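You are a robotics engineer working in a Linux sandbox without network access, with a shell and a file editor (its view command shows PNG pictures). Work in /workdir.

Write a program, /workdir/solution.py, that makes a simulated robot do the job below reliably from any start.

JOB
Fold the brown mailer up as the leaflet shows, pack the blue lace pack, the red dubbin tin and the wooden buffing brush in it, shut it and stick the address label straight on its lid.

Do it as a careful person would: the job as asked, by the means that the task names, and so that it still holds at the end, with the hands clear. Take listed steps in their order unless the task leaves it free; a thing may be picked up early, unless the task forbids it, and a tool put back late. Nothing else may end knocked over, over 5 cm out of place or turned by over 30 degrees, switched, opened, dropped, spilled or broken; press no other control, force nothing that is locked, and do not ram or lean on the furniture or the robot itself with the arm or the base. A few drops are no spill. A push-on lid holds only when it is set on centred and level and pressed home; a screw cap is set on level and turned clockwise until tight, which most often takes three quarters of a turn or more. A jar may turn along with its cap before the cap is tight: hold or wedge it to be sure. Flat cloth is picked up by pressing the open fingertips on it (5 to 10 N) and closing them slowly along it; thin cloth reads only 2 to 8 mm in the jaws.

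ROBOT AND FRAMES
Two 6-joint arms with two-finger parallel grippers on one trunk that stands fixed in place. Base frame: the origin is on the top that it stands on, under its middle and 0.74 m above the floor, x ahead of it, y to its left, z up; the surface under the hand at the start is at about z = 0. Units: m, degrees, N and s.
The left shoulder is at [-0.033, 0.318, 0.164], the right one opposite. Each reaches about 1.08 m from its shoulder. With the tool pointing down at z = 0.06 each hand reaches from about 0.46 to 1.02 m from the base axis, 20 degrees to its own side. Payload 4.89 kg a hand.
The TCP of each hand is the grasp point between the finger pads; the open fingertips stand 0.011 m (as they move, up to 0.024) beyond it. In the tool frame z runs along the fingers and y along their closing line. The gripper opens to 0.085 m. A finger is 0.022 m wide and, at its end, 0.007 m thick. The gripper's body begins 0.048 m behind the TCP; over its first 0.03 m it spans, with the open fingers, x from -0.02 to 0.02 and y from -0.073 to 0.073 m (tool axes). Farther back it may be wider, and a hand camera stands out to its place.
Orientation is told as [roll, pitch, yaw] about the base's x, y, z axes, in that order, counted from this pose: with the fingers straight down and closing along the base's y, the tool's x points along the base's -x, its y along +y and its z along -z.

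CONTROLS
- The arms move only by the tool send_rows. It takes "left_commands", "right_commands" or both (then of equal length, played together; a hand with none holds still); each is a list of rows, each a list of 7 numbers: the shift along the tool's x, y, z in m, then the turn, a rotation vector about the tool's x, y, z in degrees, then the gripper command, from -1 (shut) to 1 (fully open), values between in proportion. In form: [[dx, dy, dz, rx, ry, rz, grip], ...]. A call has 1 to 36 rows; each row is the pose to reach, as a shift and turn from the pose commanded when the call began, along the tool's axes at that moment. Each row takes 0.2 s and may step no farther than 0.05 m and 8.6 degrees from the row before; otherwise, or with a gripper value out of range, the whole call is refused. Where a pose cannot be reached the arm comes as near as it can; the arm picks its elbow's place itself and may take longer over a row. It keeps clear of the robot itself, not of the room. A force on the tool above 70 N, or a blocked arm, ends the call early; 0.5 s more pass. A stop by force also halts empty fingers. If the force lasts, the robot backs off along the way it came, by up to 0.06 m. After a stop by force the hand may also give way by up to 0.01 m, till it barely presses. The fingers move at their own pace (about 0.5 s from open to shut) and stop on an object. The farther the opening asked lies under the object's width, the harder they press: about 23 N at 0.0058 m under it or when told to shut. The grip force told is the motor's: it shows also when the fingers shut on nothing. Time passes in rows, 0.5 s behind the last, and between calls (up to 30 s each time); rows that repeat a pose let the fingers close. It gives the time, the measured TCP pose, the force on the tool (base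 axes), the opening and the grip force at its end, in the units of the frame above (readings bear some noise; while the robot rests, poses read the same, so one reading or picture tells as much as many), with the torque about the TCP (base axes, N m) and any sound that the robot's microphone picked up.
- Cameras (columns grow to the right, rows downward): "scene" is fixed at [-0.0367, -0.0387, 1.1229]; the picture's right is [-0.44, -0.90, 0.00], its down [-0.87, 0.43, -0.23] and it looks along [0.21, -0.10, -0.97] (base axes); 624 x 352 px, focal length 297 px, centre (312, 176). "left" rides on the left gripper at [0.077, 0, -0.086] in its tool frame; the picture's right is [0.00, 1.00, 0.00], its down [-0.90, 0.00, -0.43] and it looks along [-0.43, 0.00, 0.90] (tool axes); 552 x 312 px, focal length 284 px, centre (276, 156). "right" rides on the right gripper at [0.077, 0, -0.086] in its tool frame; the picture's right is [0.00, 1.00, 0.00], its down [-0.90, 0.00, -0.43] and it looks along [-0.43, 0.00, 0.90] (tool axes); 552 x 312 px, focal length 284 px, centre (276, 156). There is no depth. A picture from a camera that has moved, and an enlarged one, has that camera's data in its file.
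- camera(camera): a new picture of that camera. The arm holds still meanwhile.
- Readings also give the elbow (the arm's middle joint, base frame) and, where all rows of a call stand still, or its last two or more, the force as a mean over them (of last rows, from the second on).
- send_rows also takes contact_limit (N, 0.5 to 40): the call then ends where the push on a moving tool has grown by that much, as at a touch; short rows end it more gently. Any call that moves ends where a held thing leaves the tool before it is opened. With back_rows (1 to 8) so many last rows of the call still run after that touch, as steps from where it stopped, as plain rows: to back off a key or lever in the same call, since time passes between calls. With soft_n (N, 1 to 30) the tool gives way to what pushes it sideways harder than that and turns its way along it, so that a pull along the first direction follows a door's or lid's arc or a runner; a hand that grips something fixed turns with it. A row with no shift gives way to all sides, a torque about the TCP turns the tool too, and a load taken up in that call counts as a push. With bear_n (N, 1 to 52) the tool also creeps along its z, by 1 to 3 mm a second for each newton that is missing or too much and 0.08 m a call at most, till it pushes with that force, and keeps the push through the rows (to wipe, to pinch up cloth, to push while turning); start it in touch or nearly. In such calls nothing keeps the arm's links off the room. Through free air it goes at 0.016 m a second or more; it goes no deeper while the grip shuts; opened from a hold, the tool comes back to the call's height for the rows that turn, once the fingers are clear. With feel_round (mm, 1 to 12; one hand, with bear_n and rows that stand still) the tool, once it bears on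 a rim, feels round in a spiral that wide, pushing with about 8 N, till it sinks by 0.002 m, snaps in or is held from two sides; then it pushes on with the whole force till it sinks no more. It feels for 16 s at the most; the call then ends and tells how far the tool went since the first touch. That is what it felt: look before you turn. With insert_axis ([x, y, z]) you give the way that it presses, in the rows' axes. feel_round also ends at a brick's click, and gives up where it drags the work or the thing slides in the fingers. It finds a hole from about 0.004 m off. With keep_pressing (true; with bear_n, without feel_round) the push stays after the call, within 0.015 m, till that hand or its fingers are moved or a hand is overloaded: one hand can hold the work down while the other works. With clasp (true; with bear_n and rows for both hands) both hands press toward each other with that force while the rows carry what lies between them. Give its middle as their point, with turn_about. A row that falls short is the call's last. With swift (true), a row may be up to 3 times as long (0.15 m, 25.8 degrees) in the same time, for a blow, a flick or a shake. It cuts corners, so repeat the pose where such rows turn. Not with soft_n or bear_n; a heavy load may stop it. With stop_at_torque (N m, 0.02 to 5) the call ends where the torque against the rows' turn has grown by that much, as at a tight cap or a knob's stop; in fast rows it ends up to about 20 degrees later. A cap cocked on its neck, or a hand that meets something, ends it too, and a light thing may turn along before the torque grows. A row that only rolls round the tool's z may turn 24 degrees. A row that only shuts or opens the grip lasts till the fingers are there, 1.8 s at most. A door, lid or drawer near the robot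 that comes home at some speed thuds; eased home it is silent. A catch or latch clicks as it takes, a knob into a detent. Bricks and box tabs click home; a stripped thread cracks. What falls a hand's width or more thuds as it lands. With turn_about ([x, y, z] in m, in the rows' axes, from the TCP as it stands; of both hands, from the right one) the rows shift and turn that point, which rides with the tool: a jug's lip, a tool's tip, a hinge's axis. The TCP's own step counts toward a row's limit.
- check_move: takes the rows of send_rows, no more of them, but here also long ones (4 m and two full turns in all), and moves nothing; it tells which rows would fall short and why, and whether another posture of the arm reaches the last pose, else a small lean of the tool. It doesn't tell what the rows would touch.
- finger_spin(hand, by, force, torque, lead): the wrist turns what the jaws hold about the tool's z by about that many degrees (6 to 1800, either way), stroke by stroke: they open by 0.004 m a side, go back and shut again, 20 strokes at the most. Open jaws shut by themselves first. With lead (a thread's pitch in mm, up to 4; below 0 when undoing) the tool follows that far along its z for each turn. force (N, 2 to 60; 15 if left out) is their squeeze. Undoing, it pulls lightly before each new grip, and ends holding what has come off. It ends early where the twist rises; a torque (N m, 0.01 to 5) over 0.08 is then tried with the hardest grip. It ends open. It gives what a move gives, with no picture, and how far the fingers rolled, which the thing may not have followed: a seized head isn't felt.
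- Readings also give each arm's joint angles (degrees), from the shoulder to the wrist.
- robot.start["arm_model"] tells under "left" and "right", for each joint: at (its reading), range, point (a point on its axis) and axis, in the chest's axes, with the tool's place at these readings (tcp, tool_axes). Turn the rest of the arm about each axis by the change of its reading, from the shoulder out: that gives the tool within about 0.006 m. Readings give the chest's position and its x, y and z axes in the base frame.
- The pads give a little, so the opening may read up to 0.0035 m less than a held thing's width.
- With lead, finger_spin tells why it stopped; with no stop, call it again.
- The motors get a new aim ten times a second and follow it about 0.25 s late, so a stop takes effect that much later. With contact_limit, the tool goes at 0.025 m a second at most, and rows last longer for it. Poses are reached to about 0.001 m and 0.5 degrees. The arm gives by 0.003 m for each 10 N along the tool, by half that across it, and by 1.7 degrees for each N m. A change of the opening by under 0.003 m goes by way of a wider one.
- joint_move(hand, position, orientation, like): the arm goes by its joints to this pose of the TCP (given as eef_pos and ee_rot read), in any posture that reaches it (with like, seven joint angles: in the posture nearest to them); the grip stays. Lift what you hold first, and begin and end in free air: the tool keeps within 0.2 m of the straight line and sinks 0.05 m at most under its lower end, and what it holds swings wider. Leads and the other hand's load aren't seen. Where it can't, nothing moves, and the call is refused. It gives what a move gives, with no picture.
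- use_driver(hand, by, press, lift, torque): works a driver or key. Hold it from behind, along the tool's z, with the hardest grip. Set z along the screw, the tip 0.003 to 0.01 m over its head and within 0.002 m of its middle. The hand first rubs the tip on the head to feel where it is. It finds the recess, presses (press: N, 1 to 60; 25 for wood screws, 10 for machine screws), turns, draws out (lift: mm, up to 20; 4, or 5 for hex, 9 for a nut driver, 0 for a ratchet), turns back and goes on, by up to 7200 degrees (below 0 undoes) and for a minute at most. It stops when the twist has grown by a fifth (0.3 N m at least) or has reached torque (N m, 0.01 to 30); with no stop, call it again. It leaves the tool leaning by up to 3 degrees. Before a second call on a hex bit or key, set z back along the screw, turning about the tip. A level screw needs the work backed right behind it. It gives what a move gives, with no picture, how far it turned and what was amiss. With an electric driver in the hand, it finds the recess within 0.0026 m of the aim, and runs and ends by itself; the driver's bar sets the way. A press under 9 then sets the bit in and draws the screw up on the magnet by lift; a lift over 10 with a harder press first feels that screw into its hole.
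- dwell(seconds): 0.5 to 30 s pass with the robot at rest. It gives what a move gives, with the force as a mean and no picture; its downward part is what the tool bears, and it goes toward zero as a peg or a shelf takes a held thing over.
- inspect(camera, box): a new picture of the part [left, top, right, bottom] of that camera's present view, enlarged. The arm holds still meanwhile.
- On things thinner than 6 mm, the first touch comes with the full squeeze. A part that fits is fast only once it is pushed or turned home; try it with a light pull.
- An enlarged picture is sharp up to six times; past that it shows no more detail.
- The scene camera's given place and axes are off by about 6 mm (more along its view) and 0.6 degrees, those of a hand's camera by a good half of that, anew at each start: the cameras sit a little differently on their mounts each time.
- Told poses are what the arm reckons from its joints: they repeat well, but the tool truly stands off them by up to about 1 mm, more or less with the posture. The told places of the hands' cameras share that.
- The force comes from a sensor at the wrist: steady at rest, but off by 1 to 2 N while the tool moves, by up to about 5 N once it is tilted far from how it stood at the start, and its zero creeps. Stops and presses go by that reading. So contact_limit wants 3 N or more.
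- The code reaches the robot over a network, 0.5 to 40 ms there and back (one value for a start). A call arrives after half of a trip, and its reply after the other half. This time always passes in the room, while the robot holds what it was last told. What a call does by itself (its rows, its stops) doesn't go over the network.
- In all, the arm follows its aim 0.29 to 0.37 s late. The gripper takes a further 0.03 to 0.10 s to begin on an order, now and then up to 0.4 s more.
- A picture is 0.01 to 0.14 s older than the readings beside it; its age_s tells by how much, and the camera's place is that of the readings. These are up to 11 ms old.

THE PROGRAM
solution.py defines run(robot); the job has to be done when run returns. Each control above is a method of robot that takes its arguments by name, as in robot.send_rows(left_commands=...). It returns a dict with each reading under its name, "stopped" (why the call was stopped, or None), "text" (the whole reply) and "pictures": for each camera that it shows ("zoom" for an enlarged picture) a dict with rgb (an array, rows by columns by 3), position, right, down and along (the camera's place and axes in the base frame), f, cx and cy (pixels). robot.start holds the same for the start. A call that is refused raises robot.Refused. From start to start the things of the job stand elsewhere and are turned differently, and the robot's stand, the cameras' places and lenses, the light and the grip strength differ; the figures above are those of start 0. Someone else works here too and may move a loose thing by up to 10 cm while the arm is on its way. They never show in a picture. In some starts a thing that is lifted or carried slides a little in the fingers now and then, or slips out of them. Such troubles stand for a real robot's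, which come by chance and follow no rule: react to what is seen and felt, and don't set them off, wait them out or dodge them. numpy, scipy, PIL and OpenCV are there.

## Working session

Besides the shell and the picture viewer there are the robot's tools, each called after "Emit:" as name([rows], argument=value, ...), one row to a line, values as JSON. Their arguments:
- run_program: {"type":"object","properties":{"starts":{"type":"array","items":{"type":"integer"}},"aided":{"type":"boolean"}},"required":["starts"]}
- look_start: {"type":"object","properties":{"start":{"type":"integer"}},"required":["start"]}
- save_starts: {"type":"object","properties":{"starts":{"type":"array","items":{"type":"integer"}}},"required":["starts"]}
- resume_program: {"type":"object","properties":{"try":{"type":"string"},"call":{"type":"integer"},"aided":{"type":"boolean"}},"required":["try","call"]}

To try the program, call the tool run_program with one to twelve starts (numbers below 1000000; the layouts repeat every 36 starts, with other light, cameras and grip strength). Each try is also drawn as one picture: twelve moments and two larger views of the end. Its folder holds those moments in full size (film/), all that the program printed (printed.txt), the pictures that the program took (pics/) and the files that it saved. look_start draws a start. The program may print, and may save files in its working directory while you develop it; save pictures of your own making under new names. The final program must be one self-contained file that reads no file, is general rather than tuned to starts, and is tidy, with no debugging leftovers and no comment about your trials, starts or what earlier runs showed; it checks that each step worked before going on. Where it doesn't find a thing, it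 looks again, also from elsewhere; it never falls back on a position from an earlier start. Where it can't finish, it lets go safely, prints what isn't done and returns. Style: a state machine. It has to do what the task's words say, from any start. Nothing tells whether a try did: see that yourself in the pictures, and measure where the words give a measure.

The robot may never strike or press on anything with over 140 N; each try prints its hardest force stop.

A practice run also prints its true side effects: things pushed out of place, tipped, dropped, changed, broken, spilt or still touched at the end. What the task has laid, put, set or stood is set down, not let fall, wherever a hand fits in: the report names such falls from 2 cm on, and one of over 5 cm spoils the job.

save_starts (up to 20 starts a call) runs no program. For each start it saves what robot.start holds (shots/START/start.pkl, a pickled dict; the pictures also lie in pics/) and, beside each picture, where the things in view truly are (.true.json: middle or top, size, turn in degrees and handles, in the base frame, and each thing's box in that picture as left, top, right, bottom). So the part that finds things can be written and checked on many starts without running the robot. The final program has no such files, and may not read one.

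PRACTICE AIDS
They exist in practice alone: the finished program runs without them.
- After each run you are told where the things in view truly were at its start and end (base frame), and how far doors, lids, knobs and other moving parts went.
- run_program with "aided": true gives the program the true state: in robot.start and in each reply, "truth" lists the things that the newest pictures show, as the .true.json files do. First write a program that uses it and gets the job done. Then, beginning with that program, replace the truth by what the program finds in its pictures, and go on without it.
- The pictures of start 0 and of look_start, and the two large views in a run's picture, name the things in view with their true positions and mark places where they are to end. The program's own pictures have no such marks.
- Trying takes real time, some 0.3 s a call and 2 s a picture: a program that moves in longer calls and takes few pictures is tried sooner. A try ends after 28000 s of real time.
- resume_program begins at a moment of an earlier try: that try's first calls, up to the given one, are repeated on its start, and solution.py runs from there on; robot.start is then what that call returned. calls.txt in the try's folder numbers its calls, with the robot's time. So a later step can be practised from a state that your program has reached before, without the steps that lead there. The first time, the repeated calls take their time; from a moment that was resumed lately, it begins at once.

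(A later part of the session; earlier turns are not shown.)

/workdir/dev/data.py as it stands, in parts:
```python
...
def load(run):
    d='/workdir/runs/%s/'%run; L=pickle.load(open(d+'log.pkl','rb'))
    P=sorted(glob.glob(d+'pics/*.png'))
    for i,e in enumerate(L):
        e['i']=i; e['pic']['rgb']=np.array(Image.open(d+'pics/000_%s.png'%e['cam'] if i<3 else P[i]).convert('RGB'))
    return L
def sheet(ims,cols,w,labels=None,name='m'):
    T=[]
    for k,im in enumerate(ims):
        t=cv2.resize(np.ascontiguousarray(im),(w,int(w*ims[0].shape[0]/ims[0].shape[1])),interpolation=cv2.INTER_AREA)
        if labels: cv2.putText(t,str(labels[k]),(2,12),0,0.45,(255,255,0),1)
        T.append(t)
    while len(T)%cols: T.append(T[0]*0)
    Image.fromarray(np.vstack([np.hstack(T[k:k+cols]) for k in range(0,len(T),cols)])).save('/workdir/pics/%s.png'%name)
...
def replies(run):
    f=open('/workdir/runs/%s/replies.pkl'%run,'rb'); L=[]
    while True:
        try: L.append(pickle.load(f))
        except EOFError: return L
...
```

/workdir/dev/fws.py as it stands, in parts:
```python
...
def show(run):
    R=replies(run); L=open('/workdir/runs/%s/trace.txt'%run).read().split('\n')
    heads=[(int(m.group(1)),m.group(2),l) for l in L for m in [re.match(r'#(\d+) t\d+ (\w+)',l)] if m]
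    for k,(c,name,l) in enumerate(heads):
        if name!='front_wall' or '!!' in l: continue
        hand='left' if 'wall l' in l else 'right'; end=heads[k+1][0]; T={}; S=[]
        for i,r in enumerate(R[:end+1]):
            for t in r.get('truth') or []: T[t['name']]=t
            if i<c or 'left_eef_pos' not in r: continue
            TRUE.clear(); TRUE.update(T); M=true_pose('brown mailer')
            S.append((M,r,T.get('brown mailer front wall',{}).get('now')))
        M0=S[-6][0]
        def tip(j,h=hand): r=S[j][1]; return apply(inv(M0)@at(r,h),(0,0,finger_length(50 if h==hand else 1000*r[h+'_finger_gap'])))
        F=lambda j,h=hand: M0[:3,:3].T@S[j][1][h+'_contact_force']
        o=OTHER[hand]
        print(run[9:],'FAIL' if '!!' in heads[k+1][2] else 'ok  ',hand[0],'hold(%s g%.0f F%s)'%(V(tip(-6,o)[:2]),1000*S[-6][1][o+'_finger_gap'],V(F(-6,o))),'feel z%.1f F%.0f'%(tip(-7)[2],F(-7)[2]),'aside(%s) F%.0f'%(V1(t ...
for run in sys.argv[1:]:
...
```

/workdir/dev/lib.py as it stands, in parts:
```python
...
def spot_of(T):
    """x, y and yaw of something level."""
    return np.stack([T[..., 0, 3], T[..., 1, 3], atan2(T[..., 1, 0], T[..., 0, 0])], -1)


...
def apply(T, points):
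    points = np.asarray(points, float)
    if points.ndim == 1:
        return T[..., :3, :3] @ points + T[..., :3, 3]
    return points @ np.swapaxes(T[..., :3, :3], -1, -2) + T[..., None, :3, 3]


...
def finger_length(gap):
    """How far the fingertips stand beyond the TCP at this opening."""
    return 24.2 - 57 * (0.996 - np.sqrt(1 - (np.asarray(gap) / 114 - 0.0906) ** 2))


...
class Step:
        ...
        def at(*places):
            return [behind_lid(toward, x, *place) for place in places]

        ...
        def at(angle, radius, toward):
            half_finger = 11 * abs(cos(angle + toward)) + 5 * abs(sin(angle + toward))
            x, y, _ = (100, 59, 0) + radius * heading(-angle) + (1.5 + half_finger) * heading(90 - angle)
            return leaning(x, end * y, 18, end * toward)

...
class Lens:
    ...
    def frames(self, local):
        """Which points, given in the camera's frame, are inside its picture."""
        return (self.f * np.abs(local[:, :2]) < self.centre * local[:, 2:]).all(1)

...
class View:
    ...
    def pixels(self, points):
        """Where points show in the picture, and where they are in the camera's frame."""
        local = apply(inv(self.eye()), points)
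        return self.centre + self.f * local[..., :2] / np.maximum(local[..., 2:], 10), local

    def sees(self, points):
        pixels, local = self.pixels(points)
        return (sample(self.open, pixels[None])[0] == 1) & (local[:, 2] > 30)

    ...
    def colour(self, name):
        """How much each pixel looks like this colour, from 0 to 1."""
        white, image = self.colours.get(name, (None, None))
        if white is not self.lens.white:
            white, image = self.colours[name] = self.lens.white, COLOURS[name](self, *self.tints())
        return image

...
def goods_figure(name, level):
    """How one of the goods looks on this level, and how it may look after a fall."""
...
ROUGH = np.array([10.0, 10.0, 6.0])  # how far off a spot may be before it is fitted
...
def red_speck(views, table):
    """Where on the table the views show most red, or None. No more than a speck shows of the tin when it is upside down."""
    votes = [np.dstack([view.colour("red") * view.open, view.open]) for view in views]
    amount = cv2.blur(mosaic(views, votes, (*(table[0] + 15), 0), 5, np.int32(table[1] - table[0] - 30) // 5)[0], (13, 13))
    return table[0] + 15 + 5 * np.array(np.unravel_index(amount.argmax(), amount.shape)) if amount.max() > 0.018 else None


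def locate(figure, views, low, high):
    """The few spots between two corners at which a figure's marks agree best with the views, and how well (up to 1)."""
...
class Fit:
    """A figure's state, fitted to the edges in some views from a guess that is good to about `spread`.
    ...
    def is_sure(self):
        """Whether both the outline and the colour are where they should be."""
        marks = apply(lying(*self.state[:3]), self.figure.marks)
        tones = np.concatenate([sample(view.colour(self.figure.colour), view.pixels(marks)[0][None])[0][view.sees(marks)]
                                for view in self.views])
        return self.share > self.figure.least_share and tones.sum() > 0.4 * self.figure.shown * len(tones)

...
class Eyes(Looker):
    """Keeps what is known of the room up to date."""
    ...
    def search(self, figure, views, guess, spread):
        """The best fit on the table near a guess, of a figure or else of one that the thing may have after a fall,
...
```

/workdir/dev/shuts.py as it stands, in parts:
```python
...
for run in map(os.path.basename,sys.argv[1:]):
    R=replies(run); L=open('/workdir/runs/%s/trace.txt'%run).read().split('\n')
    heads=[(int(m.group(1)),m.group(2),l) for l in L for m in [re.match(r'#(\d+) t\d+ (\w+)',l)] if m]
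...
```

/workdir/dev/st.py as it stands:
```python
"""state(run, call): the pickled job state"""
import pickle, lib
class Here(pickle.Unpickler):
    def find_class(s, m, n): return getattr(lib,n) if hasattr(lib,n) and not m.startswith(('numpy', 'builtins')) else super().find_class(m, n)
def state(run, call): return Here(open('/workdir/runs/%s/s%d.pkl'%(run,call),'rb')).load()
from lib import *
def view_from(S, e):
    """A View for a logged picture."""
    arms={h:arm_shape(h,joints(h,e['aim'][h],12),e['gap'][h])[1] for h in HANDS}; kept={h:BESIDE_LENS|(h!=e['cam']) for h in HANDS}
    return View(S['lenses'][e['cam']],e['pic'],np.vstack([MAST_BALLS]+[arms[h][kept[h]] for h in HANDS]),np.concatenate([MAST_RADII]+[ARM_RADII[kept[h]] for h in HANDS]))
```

```bash
cd /workdir; cut -c1-250 runs/089_start249/trace.txt | tail -16; grep -n -B3 -A8 "force on the tool" runs/089_start243/trace.txt | cut -c1-220; cat dev/calls.py; cat dev/data.py
```

```text
#242 t448 verify lbe=90 low=90 lwt=89 liw=91 p3 c0
#245 t448 plan @298,72,-131 p0 c6
#245 t448 pick l p3 c0
#257 t472 stow l ERR(1,-2,0) p3 c0
#265 t486 verify ERR(1,-2,0) -54,-0,-90 t0 p2 c0
#267 t486 plan @299,71,-132 p1 c0
#268 t486 pick l p5 c0
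   #284 stop: stopped in row 9 (left hand): the held thing left the tool; the commanded pose is now the 
#283 t505 stow l !!Trouble: what the hand held has slipped out [deliver/arrive/travel/try_travel/follow] p0 c0
#284 t508 recover p0 c0
#284 t508 verify !!Cramped: the arm stopped: row 15 (row 15: the arm would meet the other arm; short by 0.012 m and 4.0 degrees) [sees_packed/find_thing/find/find_near/look_at] -301,-431,-119 t180 p14 c7
#312 t560 recover p0 c0
#312 t560 plan @300,70,-132 p2 c4
#314 t560 pick l !!Lost: the dubbin tin is nowhere to be seen [find_thing/find] p39 c11
#392 t700 recover p0 c0
#392 t700 finish l p0 c0
36-#235 t466 plan @395,490,-73 p0 c3
37-#235 t466 drag r> to 395,470,-73 p2 c0
38-#244 t484 plan @395,470,-73 p3 c0
39:   #259 stop: stopped in row 3 (right hand): the force on the tool passed its limit at 70 N (the reading
40:#247 t484 side r !!Trouble: the arm stopped: stopped in row 3 (right hand): the force on the tool passed its limit at 70 N (the readings a [play/move/send/go_on] p4 c0
41-#259 t502 recover ERR(3,-2,-2) p0 c0
42-#264 t509 verify !!Trouble: the step 'side' did not work [] p5 c2
43-#271 t518 recover p0 c0
44-#271 t518 plan @399,474,-73 p2 c11
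45-#273 t518 drag r> to 379,454,-73 p2 c0
46-#282 t542 plan @379,450,-73 ERR(3,1,-1) p3 c0
47-#285 t542 side r p4 c0
48-   #303 heard click, click
"""calls.py RUN a b : readings and true angles for calls a..b"""
import sys
from lib import *
from data import replies,at
run,a,b=sys.argv[1],int(sys.argv[2]),int(sys.argv[3]); R=replies(run); T={}; last={}
V=lambda v:','.join('%.0f'%x for x in v)
for i,r in enumerate(R):
    for t in r.get('truth') or []: T[t['name'].replace('brown mailer ','')]=t
    if not a<=i<=b or 'left_eef_pos' not in r: continue
    TRUE.clear(); TRUE.update(T); M=true_pose('brown mailer'); s='#%d t%.0f M(%s)'%(i,r['clock'],V(spot_of(M)))
    for h in HANDS:
        P=inv(M)@at(r,h); g=1000*r[h+'_finger_gap']
        s+=' %s(%s g%.0f F%s)'%(h[0],V(apply(P,(0,0,finger_length(g)))),g,V(M[:3,:3].T@r[h+'_contact_force']))
    for n in PANELS:
        v=T.get(n,{}).get('now')
        if v is not None and abs(v-last.get(n,0))>1.5: s+=' %s=%.0f'%(SHORT(n),v); last[n]=v
    print(s,(r.get('stopped') or '')[11:60],r.get('heard',''))
import pickle,glob,numpy as np,cv2
from PIL import Image
def load(run):
    d='/workdir/runs/%s/'%run; L=pickle.load(open(d+'log.pkl','rb'))
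    P=sorted(glob.glob(d+'pics/*.png'))
    for i,e in enumerate(L):
        e['i']=i; e['pic']['rgb']=np.array(Image.open(d+'pics/000_%s.png'%e['cam'] if i<3 else P[i]).convert('RGB'))
    return L
def sheet(ims,cols,w,labels=None,name='m'):
    T=[]
    for k,im in enumerate(ims):
        t=cv2.resize(np.ascontiguousarray(im),(w,int(w*ims[0].shape[0]/ims[0].shape[1])),interpolation=cv2.INTER_AREA)
        if labels: cv2.putText(t,str(labels[k]),(2,12),0,0.45,(255,255,0),1)
        T.append(t)
    while len(T)%cols: T.append(T[0]*0)
    Image.fromarray(np.vstack([np.hstack(T[k:k+cols]) for k in range(0,len(T),cols)])).save('/workdir/pics/%s.png'%name)
RUNS=['071_start%d'%n for n in (1,2,5,9,20,29,4,10,19,23,27,28)]
def replies(run):
    f=open('/workdir/runs/%s/replies.pkl'%run,'rb'); L=[]
    while True:
        try: L.append(pickle.load(f))
        except EOFError: return L
def at(r,h):
    from lib import Rotation,DOWN,pose
    return pose(1000*np.array(r[h+'_eef_pos']),Rotation.from_euler('xyz',r[h+'_ee_rot'],degrees=True).as_matrix()@DOWN)
```

View /workdir/runs/089_start249/film.png

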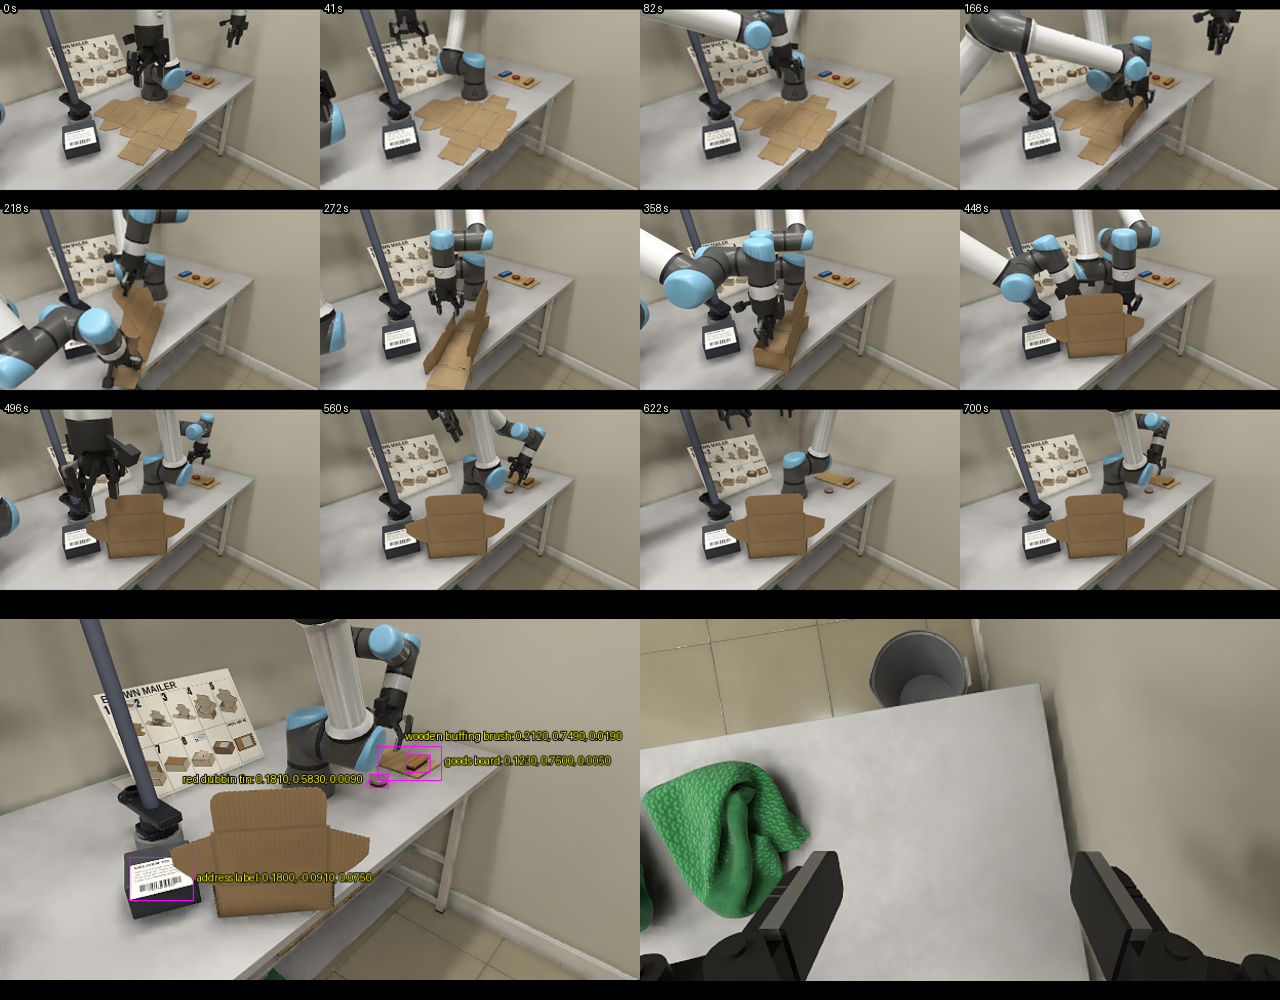

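```bash
cd /workdir/dev; cat > /tmp/a.py <<'EOF'
from st import *
from data import *
run='089_start249'; L=load(run); S=state(run,314); room=S['room']
P=np.array([[181,583,9.]]); ims=[]; lab=[]
ey=Eyes.__new__(Eyes); ey.room=room
fig=goods_figure('dubbin tin',0.0)
print(spot_of(room.frames['dubbin tin']),room.frames['dubbin tin'][2,3])
for e in L:
    if e['call']<284: continue
    v=view_from(S,e)
    if not v.sees(P)[0]: continue
    px=v.pixels(P)[0][0].astype(int); d=v.pixels(P)[1][0,2]
    sp=red_speck([v],room.table); f,lead=ey.search(fig,[v],np.array([181,583,0.]),ROUGH)
    T=fig.tumbled[1]; ff=Fit(T,[v],(181,583,0),ROUGH); sc=locate(T,[v],P[0,:2]-30,P[0,:2]+30)[0]
    print(e['call'],e['cam'],e['tag'][-40:],'d%.0f'%d,px,'speck',sp,'lead',None if lead is None else lead.round(),'fit',f is not None,'share %.2f'%ff.share,ff.is_sure(),ff.state.round(),'score %.2f'%sc[1],sc[0][:2])
    im=np.pad(e['pic']['rgb'],((60,60),(60,60),(0,0)))[px[1]:px[1]+120,px[0]:px[0]+120]
    rd=np.pad(np.uint8(255*v.colour('red')),60)[px[1]:px[1]+120,px[0]:px[0]+120]
    ims.append(np.hstack([im,np.dstack([rd]*3)])); lab.append(e['call'])
sheet(ims[:16],4,320,lab)
EOF
python - < /tmp/a.py; python calls.py 089_start243 247 264 | cut -c1-200; grep -n "def side_steps" -A62 ../src/c_strokes.py
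```

```text
#248 t488 M(394,469,-73) l(-106,140,331 g60 F-0,0,0) r(215,1,63 g0 F-2,-1,-1) fw=91 bw=84 rfe=86 rbe=87 lfe=90 lbe=90 low=90 lwt=85 liw=94  
#249 t494 M(394,469,-73) l(-41,-66,99 g60 F-1,0,1) r(214,1,63 g0 F-2,-2,-1)  
#252 t496 M(394,469,-73) l(-40,-57,43 g60 F-0,-0,1) r(214,1,63 g0 F-2,-1,-1)  
#253 t497 M(396,469,-73) l(-40,-59,37 g3 F-1,0,0) r(214,-1,62 g0 F-2,-1,-1)  
#257 t500 M(396,469,-73) l(-40,-59,37 g3 F-0,-0,1) r(289,-12,5 g0 F-0,-2,4)  
#258 t501 M(398,471,-73) l(-45,-59,47 g3 F-0,-1,-0) r(290,-15,5 g0 F-0,-2,3)  
#259 t502 M(397,471,-73) l(-45,-59,47 g3 F-0,-0,-1) r(269,-13,5 g0 F-3,-1,-0) row 3 (right hand): the force on the tool passed  
#260 t503 M(398,471,-73) l(-45,-59,47 g3 F-0,-0,-0) r(269,-14,7 g17 F-2,-1,2)  
#261 t505 M(398,471,-73) l(-45,-59,47 g3 F-0,-0,-0) r(291,-14,30 g16 F-2,-2,-2)  
#262 t506 M(398,473,-72) l(-44,-59,47 g19 F-1,-0,0) r(293,-20,30 g16 F-2,-1,-1)  
#263 t508 M(398,473,-72) l(-49,-59,81 g19 F-0,-0,0) r(293,-20,30 g16 F-2,-1,-2)  
#264 t509 M(398,473,-72) l(-54,-59,115 g19 F-0,-0,0) r(293,-20,30 g16 F-2,-1,-2)  
275:def side_steps(folds, side, raised):
276-    """One hand holds the front wall upright and tips the mailer. The other stands the back wall up by its
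277-    wing, gets under the side flap, raises it and rolls the inner wall over with one finger. A flap that
278-    is already `raised` and curled is taken from astride instead. The fingers rise a little as they squeeze
279-    the two walls together, so that the tabs do not jam on the floor."""
280-    def raising(angle, radius, lean):
281-        return key(under_panel((103.3, -10, 1.5), X, angle, radius, 8), 270, lean, 0)
282-
283-    def astride(z, gap, outer=106.0, wall=90):
284-        return hinge((103.3, 0, 1.5), Y, 90 - wall) @ tool((outer - gap / 2, -6, z), 270, gap=gap), gap
285-
286-    def rolling(angle, outer):
287-        x, z = 96.6 - 48 * sin(angle) + 1.5 * cos(angle), 78.5 + 48 * cos(angle) + 1.5 * sin(angle)
288-        return astride(z, outer - x, outer)
289-
290-    s, second = SIDES[side], f"{OTHER[side]} inner wall" in folds
291-    by_wing = [] if second else [(205, 135, 120), (143, 135, 136), (143, 60, 140), (200, 55, 135)]
292-    if raised < 25:
293-        lifting = dict(come=[leaning(*place) for place in ((215, 0, 70), *by_wing, (295, -10, 70), (288, -10, 10))],
294-                       under=[leaning(243, -10, 10), raising(14, 140, 45)],
295-                       lift=[raising(a, 143 - a / 5, 55 - a / 2) for a in (28, 42, 56, 70, 84, 96)],
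296-                       curl=[rolling(25, 105), rolling(50, 112), rolling(75, 112), rolling(95, 109)])
297-    else:
298-        lifting = dict(come=[astride(z, 84, 118, raised) for z in (150, 68)],
299-                       lift=[astride(68, 74, 106, a) for a in np.linspace(raised, 90, 6)], curl=[])
300-    stroke = Stroke(bears=(90, 0, 0), **lifting,
301-                    roll=[rolling(a, 106) for a in (115, 135, 150, 158)] + [astride(26, 32)],
302-                    squeeze=[astride(z, gap) for z, gap in ((26, 28), (27, 24), (28, 20), (29, 16), (30, 12))],
303-                    home=[astride(7, 12)],
304-                    leave=[key((100, -6, z), 270, gap=30) for z in (26, 110)])
305-    changes = {("lift", k): {f"{side} outer wall": max(a, raised)} for k, a in ((0, 20), (2, 56), (5, 90))}
306-    changes[END] = {f"{side} {name}": 90 for name in SIDE_PANELS}
307-    roll, foot, heel = (9, 95, 105) if second else (7, 200, 185)
308-    tip = front_pinches(side_holds(s), roll * s, [(-foot * s, 0, 0)], heel)
309-    return [Step("side", folds, [stroke.on_side(s)], changes, hold=(tip, None))]
310-
311-
312-def wing_steps(folds, side):
313-    """One finger sweeps a wing round, and the other backs the lid for the last of the way."""
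314-    def fingers(x, front, back):
315-        return key((x, (front + back) / 2, 143), 180, 65, 0, back - front)
316-
317-    def at(angle, back):
318-        x, y, _ = (92.3, 59, 0) + 45 * heading(-angle) + 1.5 * heading(90 - angle)
319-        return fingers(x + 4.6, y - 7 * (angle < 90), back)
320-
321-    stroke = Stroke(
322-        come=[fingers(195, 95, 125)],
323-        fold=[fingers(142, 90, 120), at(0, 95), at(30, 85), at(60, 80), at(90, 78), at(115, 74), at(135, 68),
324-              at(158, 60.5)],
325-        leave=[at(120, 78), at(85, 80), fingers(135, 15, 80)])
326-    s = SIDES[side]
327-    hold = front_pinches([(-30 * s, 0), (-55 * s, 0), (-45 * s, -20 * s)])
328-    return [Step("wing", folds, [stroke.on_side(s)], {END: {f"{side} lid wing": 90}}, hold=(hold, None))]
329-
330-
331-def shutting_steps(folds):
332-    """The hand creases the tuck flap in a pinch. Astride the lid's corner, one finger then
333-    guides the flap in behind the front wall while the other brings the lid down."""
334-    def stroke(x):
335-        def point(lid, tuck, beyond, off):
336-            """The point that far beyond the flap's crease, and off the card's outer side."""
337-            poses = panel_poses({"back wall": 90, "lid": lid, "tuck flap": tuck})Traceback (most recent call last):
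  File "<stdin>", line 3, in <module>
  File "/workdir/dev/st.py", line 5, in state
    def state(run, call): return Here(open('/workdir/runs/%s/s%d.pkl'%(run,call),'rb')).load()
                                      ~~~~^^^^^^^^^^^^^^^^^^^^^^^^^^^^^^^^^^^^^^^^^^^^
FileNotFoundError: [Errno 2] No such file or directory: '/workdir/runs/089_start249/s314.pkl'
```

View /workdir/pics/m.png

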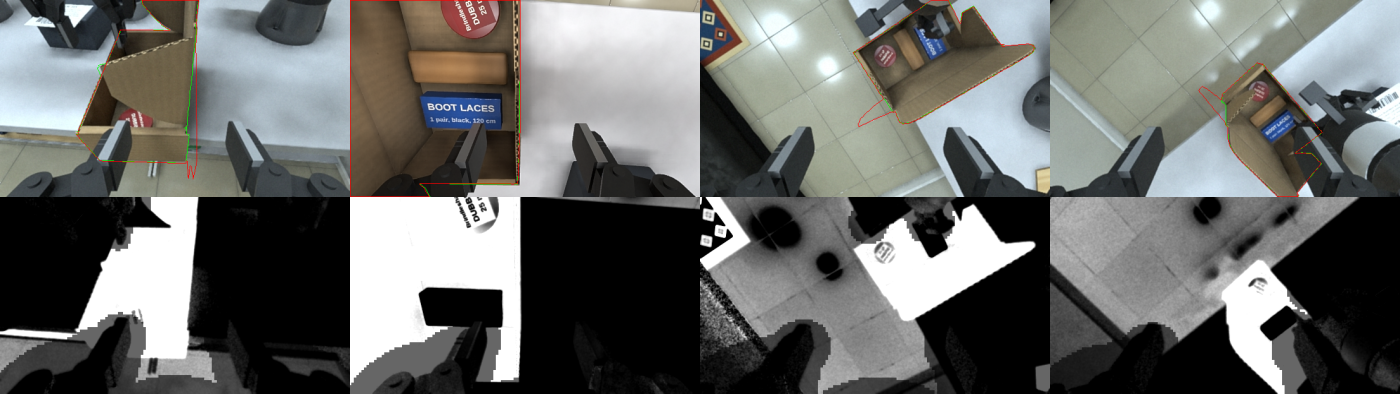

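```bash
cd /workdir/dev; sed -i 's/state(run,314)/state(run,312)/' /tmp/a.py; python - < /tmp/a.py; grep -n "^def leaning" -A6 ../src/c_strokes.py; grep -n "^def key" -A8 ../src/c_strokes.py;  grep -n "^def tool" -A10 ../src/a_geom.py; cat > unders.py <<'EOF'
"""unders.py runs: force when the finger goes under the side flap"""
import sys,re
from lib import *
from data import replies,at
for d in sys.argv[1:]:
    run=d.rstrip('/').split('/')[-1]; R=replies(run); out=run[-3:]
    for m in re.finditer(r'#(\d+) t\d+ side (\w)',open('/workdir/runs/%s/trace.txt'%run).read()):
        c,h=int(m[1]),{'l':'left','r':'right'}[m[2]]; out+=' |'
        for r in R[c:c+16]:
            if h+'_eef_pos' in r:
                z=apply(at(r,h),(0,0,finger_length(0)))[2]
                if z<12: out+=' z%.1f F%.0f'%(z,r[h+'_contact_force'][2]-f0)
                else: f0=r[h+'_contact_force'][2]
    print(out)
EOF
python unders.py ../runs/089* ../runs/088*
```

```text
[298.9 642.3  15.5] 0.0
285 scene acked/find_thing/find/find_near/views_of d1207 [368 156] speck [175. 565.] lead [175. 565.   0.] fit False share 0.00 False [181. 583.  -0.] score 0.07 [186. 583.]
286 left acked/find_thing/find/find_near/views_of d176 [478  82] speck [175. 575.] lead [179. 584.  -0.] fit True share 0.20 True [179. 584.  -0.] score 0.10 [181. 583.]
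290 left packed/find_thing/find/find_near/look_at d213 [285 174] speck None lead None fit False share 0.00 False [181. 583.   0.] score 0.01 [181. 583.]
292 left packed/find_thing/find/find_near/look_at d357 [288 145] speck None lead None fit False share 0.00 False [181. 583.   0.] score -0.00 [151. 553.]
295 left packed/find_thing/find/find_near/look_at d350 [262 135] speck None lead None fit False share 0.00 False [181. 583.   0.] score 0.01 [176. 588.]
297 left ees_packed/find_thing/find/leads/look_at d495 [232 163] speck None lead None fit False share 0.00 False [181. 583.   0.] score 0.01 [181. 583.]
301 left ees_packed/find_thing/find/leads/look_at d453 [390 113] speck None lead None fit False share 0.00 False [181. 583.   0.] score 0.01 [176. 578.]
306 scene acked/find_thing/find/find_near/views_of d1207 [368 156] speck [175. 565.] lead [175. 565.   0.] fit False share 0.00 False [181. 583.   0.] score 0.07 [181. 583.]
309 left packed/find_thing/find/find_near/look_at d209 [320 144] speck None lead None fit False share 0.00 False [181. 583.   0.] score 0.02 [211. 603.]
311 left packed/find_thing/find/find_near/look_at d376 [254 165] speck [175. 560.] lead [180. 586.   1.] fit True share 0.20 True [180. 586.   1.] score 0.13 [181. 583.]
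313 scene plan/find_mailer/find/find_near/views_of d1207 [368 156] speck [175. 560.] lead [175. 560.   0.] fit False share 0.01 False [180. 585.  -0.] score 0.05 [186. 583.]
317 scene /pick/find_thing/find/find_near/views_of d1207 [368 156] speck [175. 565.] lead [175. 565.   0.] fit False share 0.00 False [181. 583.   0.] score 0.07 [186. 583.]
318 left /pick/find_thing/find/find_near/views_of d163 [490  84] speck [175. 575.] lead [179. 584.  -1.] fit True share 0.27 True [179. 584.  -1.] score 0.11 [181. 583.]
322 left r/pick/find_thing/find/find_near/look_at d209 [277 183] speck None lead None fit False share 0.00 False [181. 583.   0.] score 0.04 [151. 613.]
324 left r/pick/find_thing/find/find_near/look_at d359 [291 152] speck None lead None fit False share 0.00 False [181. 583.   0.] score -0.00 [151. 553.]
327 left r/pick/find_thing/find/find_near/look_at d344 [261 135] speck None lead None fit False share 0.09 False [179. 581.  -0.] score 0.06 [181. 583.]
329 left apper/pick/find_thing/find/leads/look_at d494 [230 163] speck None lead None fit False share 0.00 False [181. 583.   0.] score 0.01 [181. 583.]
333 left apper/pick/find_thing/find/leads/look_at d453 [390 111] speck None lead None fit False share 0.00 False [181. 583.   0.] score 0.01 [181. 583.]
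338 scene /pick/find_thing/find/find_near/views_of d1207 [368 156] speck [175. 565.] lead [175. 565.   0.] fit False share 0.00 False [181. 583.  -0.] score 0.07 [186. 583.]
341 left r/pick/find_thing/find/find_near/look_at d209 [250 201] speck None lead None fit False share 0.00 False [181. 583.   0.] score 0.03 [196. 613.]
343 left r/pick/find_thing/find/find_near/look_at d359 [298 168] speck None lead None fit False share 0.00 False [181. 583.   0.] score -0.00 [151. 553.]
345 left r/pick/find_thing/find/find_near/look_at d352 [242 144] speck [175. 575.] lead [175. 575.   0.] fit False share 0.11 False [178. 583.  -0.] score 0.09 [181. 583.]
347 left r/pick/find_thing/find/find_near/look_at d333 [260 125] speck [175. 575.] lead [175. 575.   0.] fit False share 0.09 False [180. 581.  -0.] score 0.05 [181. 583.]
352 scene /pick/find_thing/find/find_near/views_of d1207 [368 156] speck [175. 565.] lead [175. 565.   0.] fit False share 0.00 False [181. 583.  -0.] score 0.08 [181. 583.]
354 left r/pick/find_thing/find/find_near/look_at d209 [211 152] speck None lead None fit False share 0.00 False [181. 583.   0.] score 0.04 [196. 603.]
356 left r/pick/find_thing/find/find_near/look_at d369 [266 183] speck None lead None fit False share 0.00 False [181. 583.   0.] score 0.00 [176. 568.]
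359 left r/pick/find_thing/find/find_near/look_at d342 [290 122] speck None lead None fit False share 0.00 False [181. 583.   0.] score 0.00 [181. 583.]
361 left r/pick/find_thing/find/find_near/look_at d447 [300 153] speck None lead None fit False share 0.00 False [181. 583.   0.] score 0.00 [181. 588.]
368 scene /pick/find_thing/find/find_near/views_of d1207 [368 156] speck [175. 565.] lead [175. 565.   0.] fit False share 0.01 False [180. 585.  -0.] score 0.08 [181. 583.]
372 right r/pick/find_thing/find/find_near/look_at d541 [513 205] speck [175. 550.] lead [175. 550.   0.] fit False share 0.14 False [182. 584.  -0.] score 0.15 [181. 578.]
374 left r/pick/find_thing/find/find_near/look_at d203 [222 136] speck [175. 570.] lead [179. 583.  -1.] fit True share 0.21 True [179. 583.  -1.] score 0.12 [181. 583.]
376 left r/pick/find_thing/find/find_near/look_at d210 [257 167] speck None lead None fit False share 0.00 False [181. 583.   0.] score 0.03 [211. 608.]
247:def leaning(x, y, z, toward=0):
248-    return key((x, y, z), toward - 90, 48, toward)
249-
250-
251-def side_holds(s):
252-    return [(-40 * s, 0), (-65 * s, 0), (-45 * s, -20 * s)]
253-
68:def key(tip, camera, lean=0.0, toward=0.0, gap=0.0):
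69-    return tool(tip, camera, lean, toward, gap), gap
70-
71-
72-def presses(x, y, camera, z=CARD, above=45.0, lean=0.0, toward=0.0, gap=OPEN):
73-    """Fingertips pressed on the card."""
74-    tip = np.array([x, y, z]) + bool(lean) * 11 * (sin(lean) * Z - cos(lean) * heading(toward))
75-    over, near, on = (key(tip + h * Z, camera, lean, toward, gap) for h in (above, 8, 0))
76-    return Stroke(2 * lean, (x, y, 0), come=[over, near], on=[on], leave=[near, over]).either_way()
160:def tool(tip, camera, lean=0.0, toward=0.0, gap=0.0):
161-    """The TCP pose with the fingertips at tip, the camera on the side of the
162-    heading `camera`, and the hand leaning toward the heading `toward`."""
163-    axes = rot(heading(toward + 90), lean) @ rot(Z, camera - 180) @ DOWN
164-    return pose(np.asarray(tip, float) - finger_length(gap) * axes[:, 2], axes)
165-
166-
167-def joints(hand, T, slack=0.0):
168-    """Joint angles for TCP poses; NaN where they are out of range by more than the slack."""
169-    if hand == "left":
170-        T = FLIP_Y @ T @ FLIP_Y
216 | z8.7 F0 z8.8 F0 | z9.2 F0 z9.3 F0
218 | z9.6 F0 z9.6 F0 | z9.7 F0 z9.7 F0
222 | z9.1 F0 z9.1 F0 | z10.5 F-0 z10.4 F-0
226 | z8.4 F0 z8.4 F0 | z10.0 F0 z9.8 F0
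227 | z9.9 F0 z10.0 F1 | z9.6 F1 z9.8 F0
231 | z9.8 F-0 z9.7 F0 | z10.3 F0 z10.3 F0
243 | z10.1 F0 z9.7 F0 | z5.3 F5 z5.3 F4 z5.3 F1 z6.6 F3 | z10.1 F0 z10.1 F-0
245 | z9.4 F0 z9.6 F0 | z6.6 F0 z6.9 F0
246 | z10.1 F1 z10.1 F1 | z10.2 F0 z10.1 F0
247 | z9.1 F0 z9.1 F0 | z10.8 F0 z10.9 F1
249 | z9.6 F1 z9.8 F0 | z8.5 F-0 z8.7 F0
250 | z9.4 F0 z9.6 F0 |
194 | z9.5 F1 z9.6 F1 | z8.9 F0 z9.0 F0
195 | z9.9 F0 z9.9 F0 | z9.7 F0 z9.7 F0
196 | z9.9 F0 z10.2 F-0 | z9.5 F0 z9.7 F0
197 | z10.4 F0 z10.4 F0 | z10.1 F-1 z10.2 F-1
200 | z8.8 F1 z8.9 F0 | z9.9 F-0 z10.0 F-0
204 | z8.7 F-0 z8.7 F0 | z9.6 F-0 z9.4 F-0
207 | z10.1 F-0 z10.1 F-0 | z9.4 F0 z9.5 F0
208 | z9.9 F1 z10.1 F1 | z9.9 F-0 z10.0 F-0
209
210
211
212 | z10.7 F0 z10.4 F1 | z10.7 F0 z10.9 F0
```

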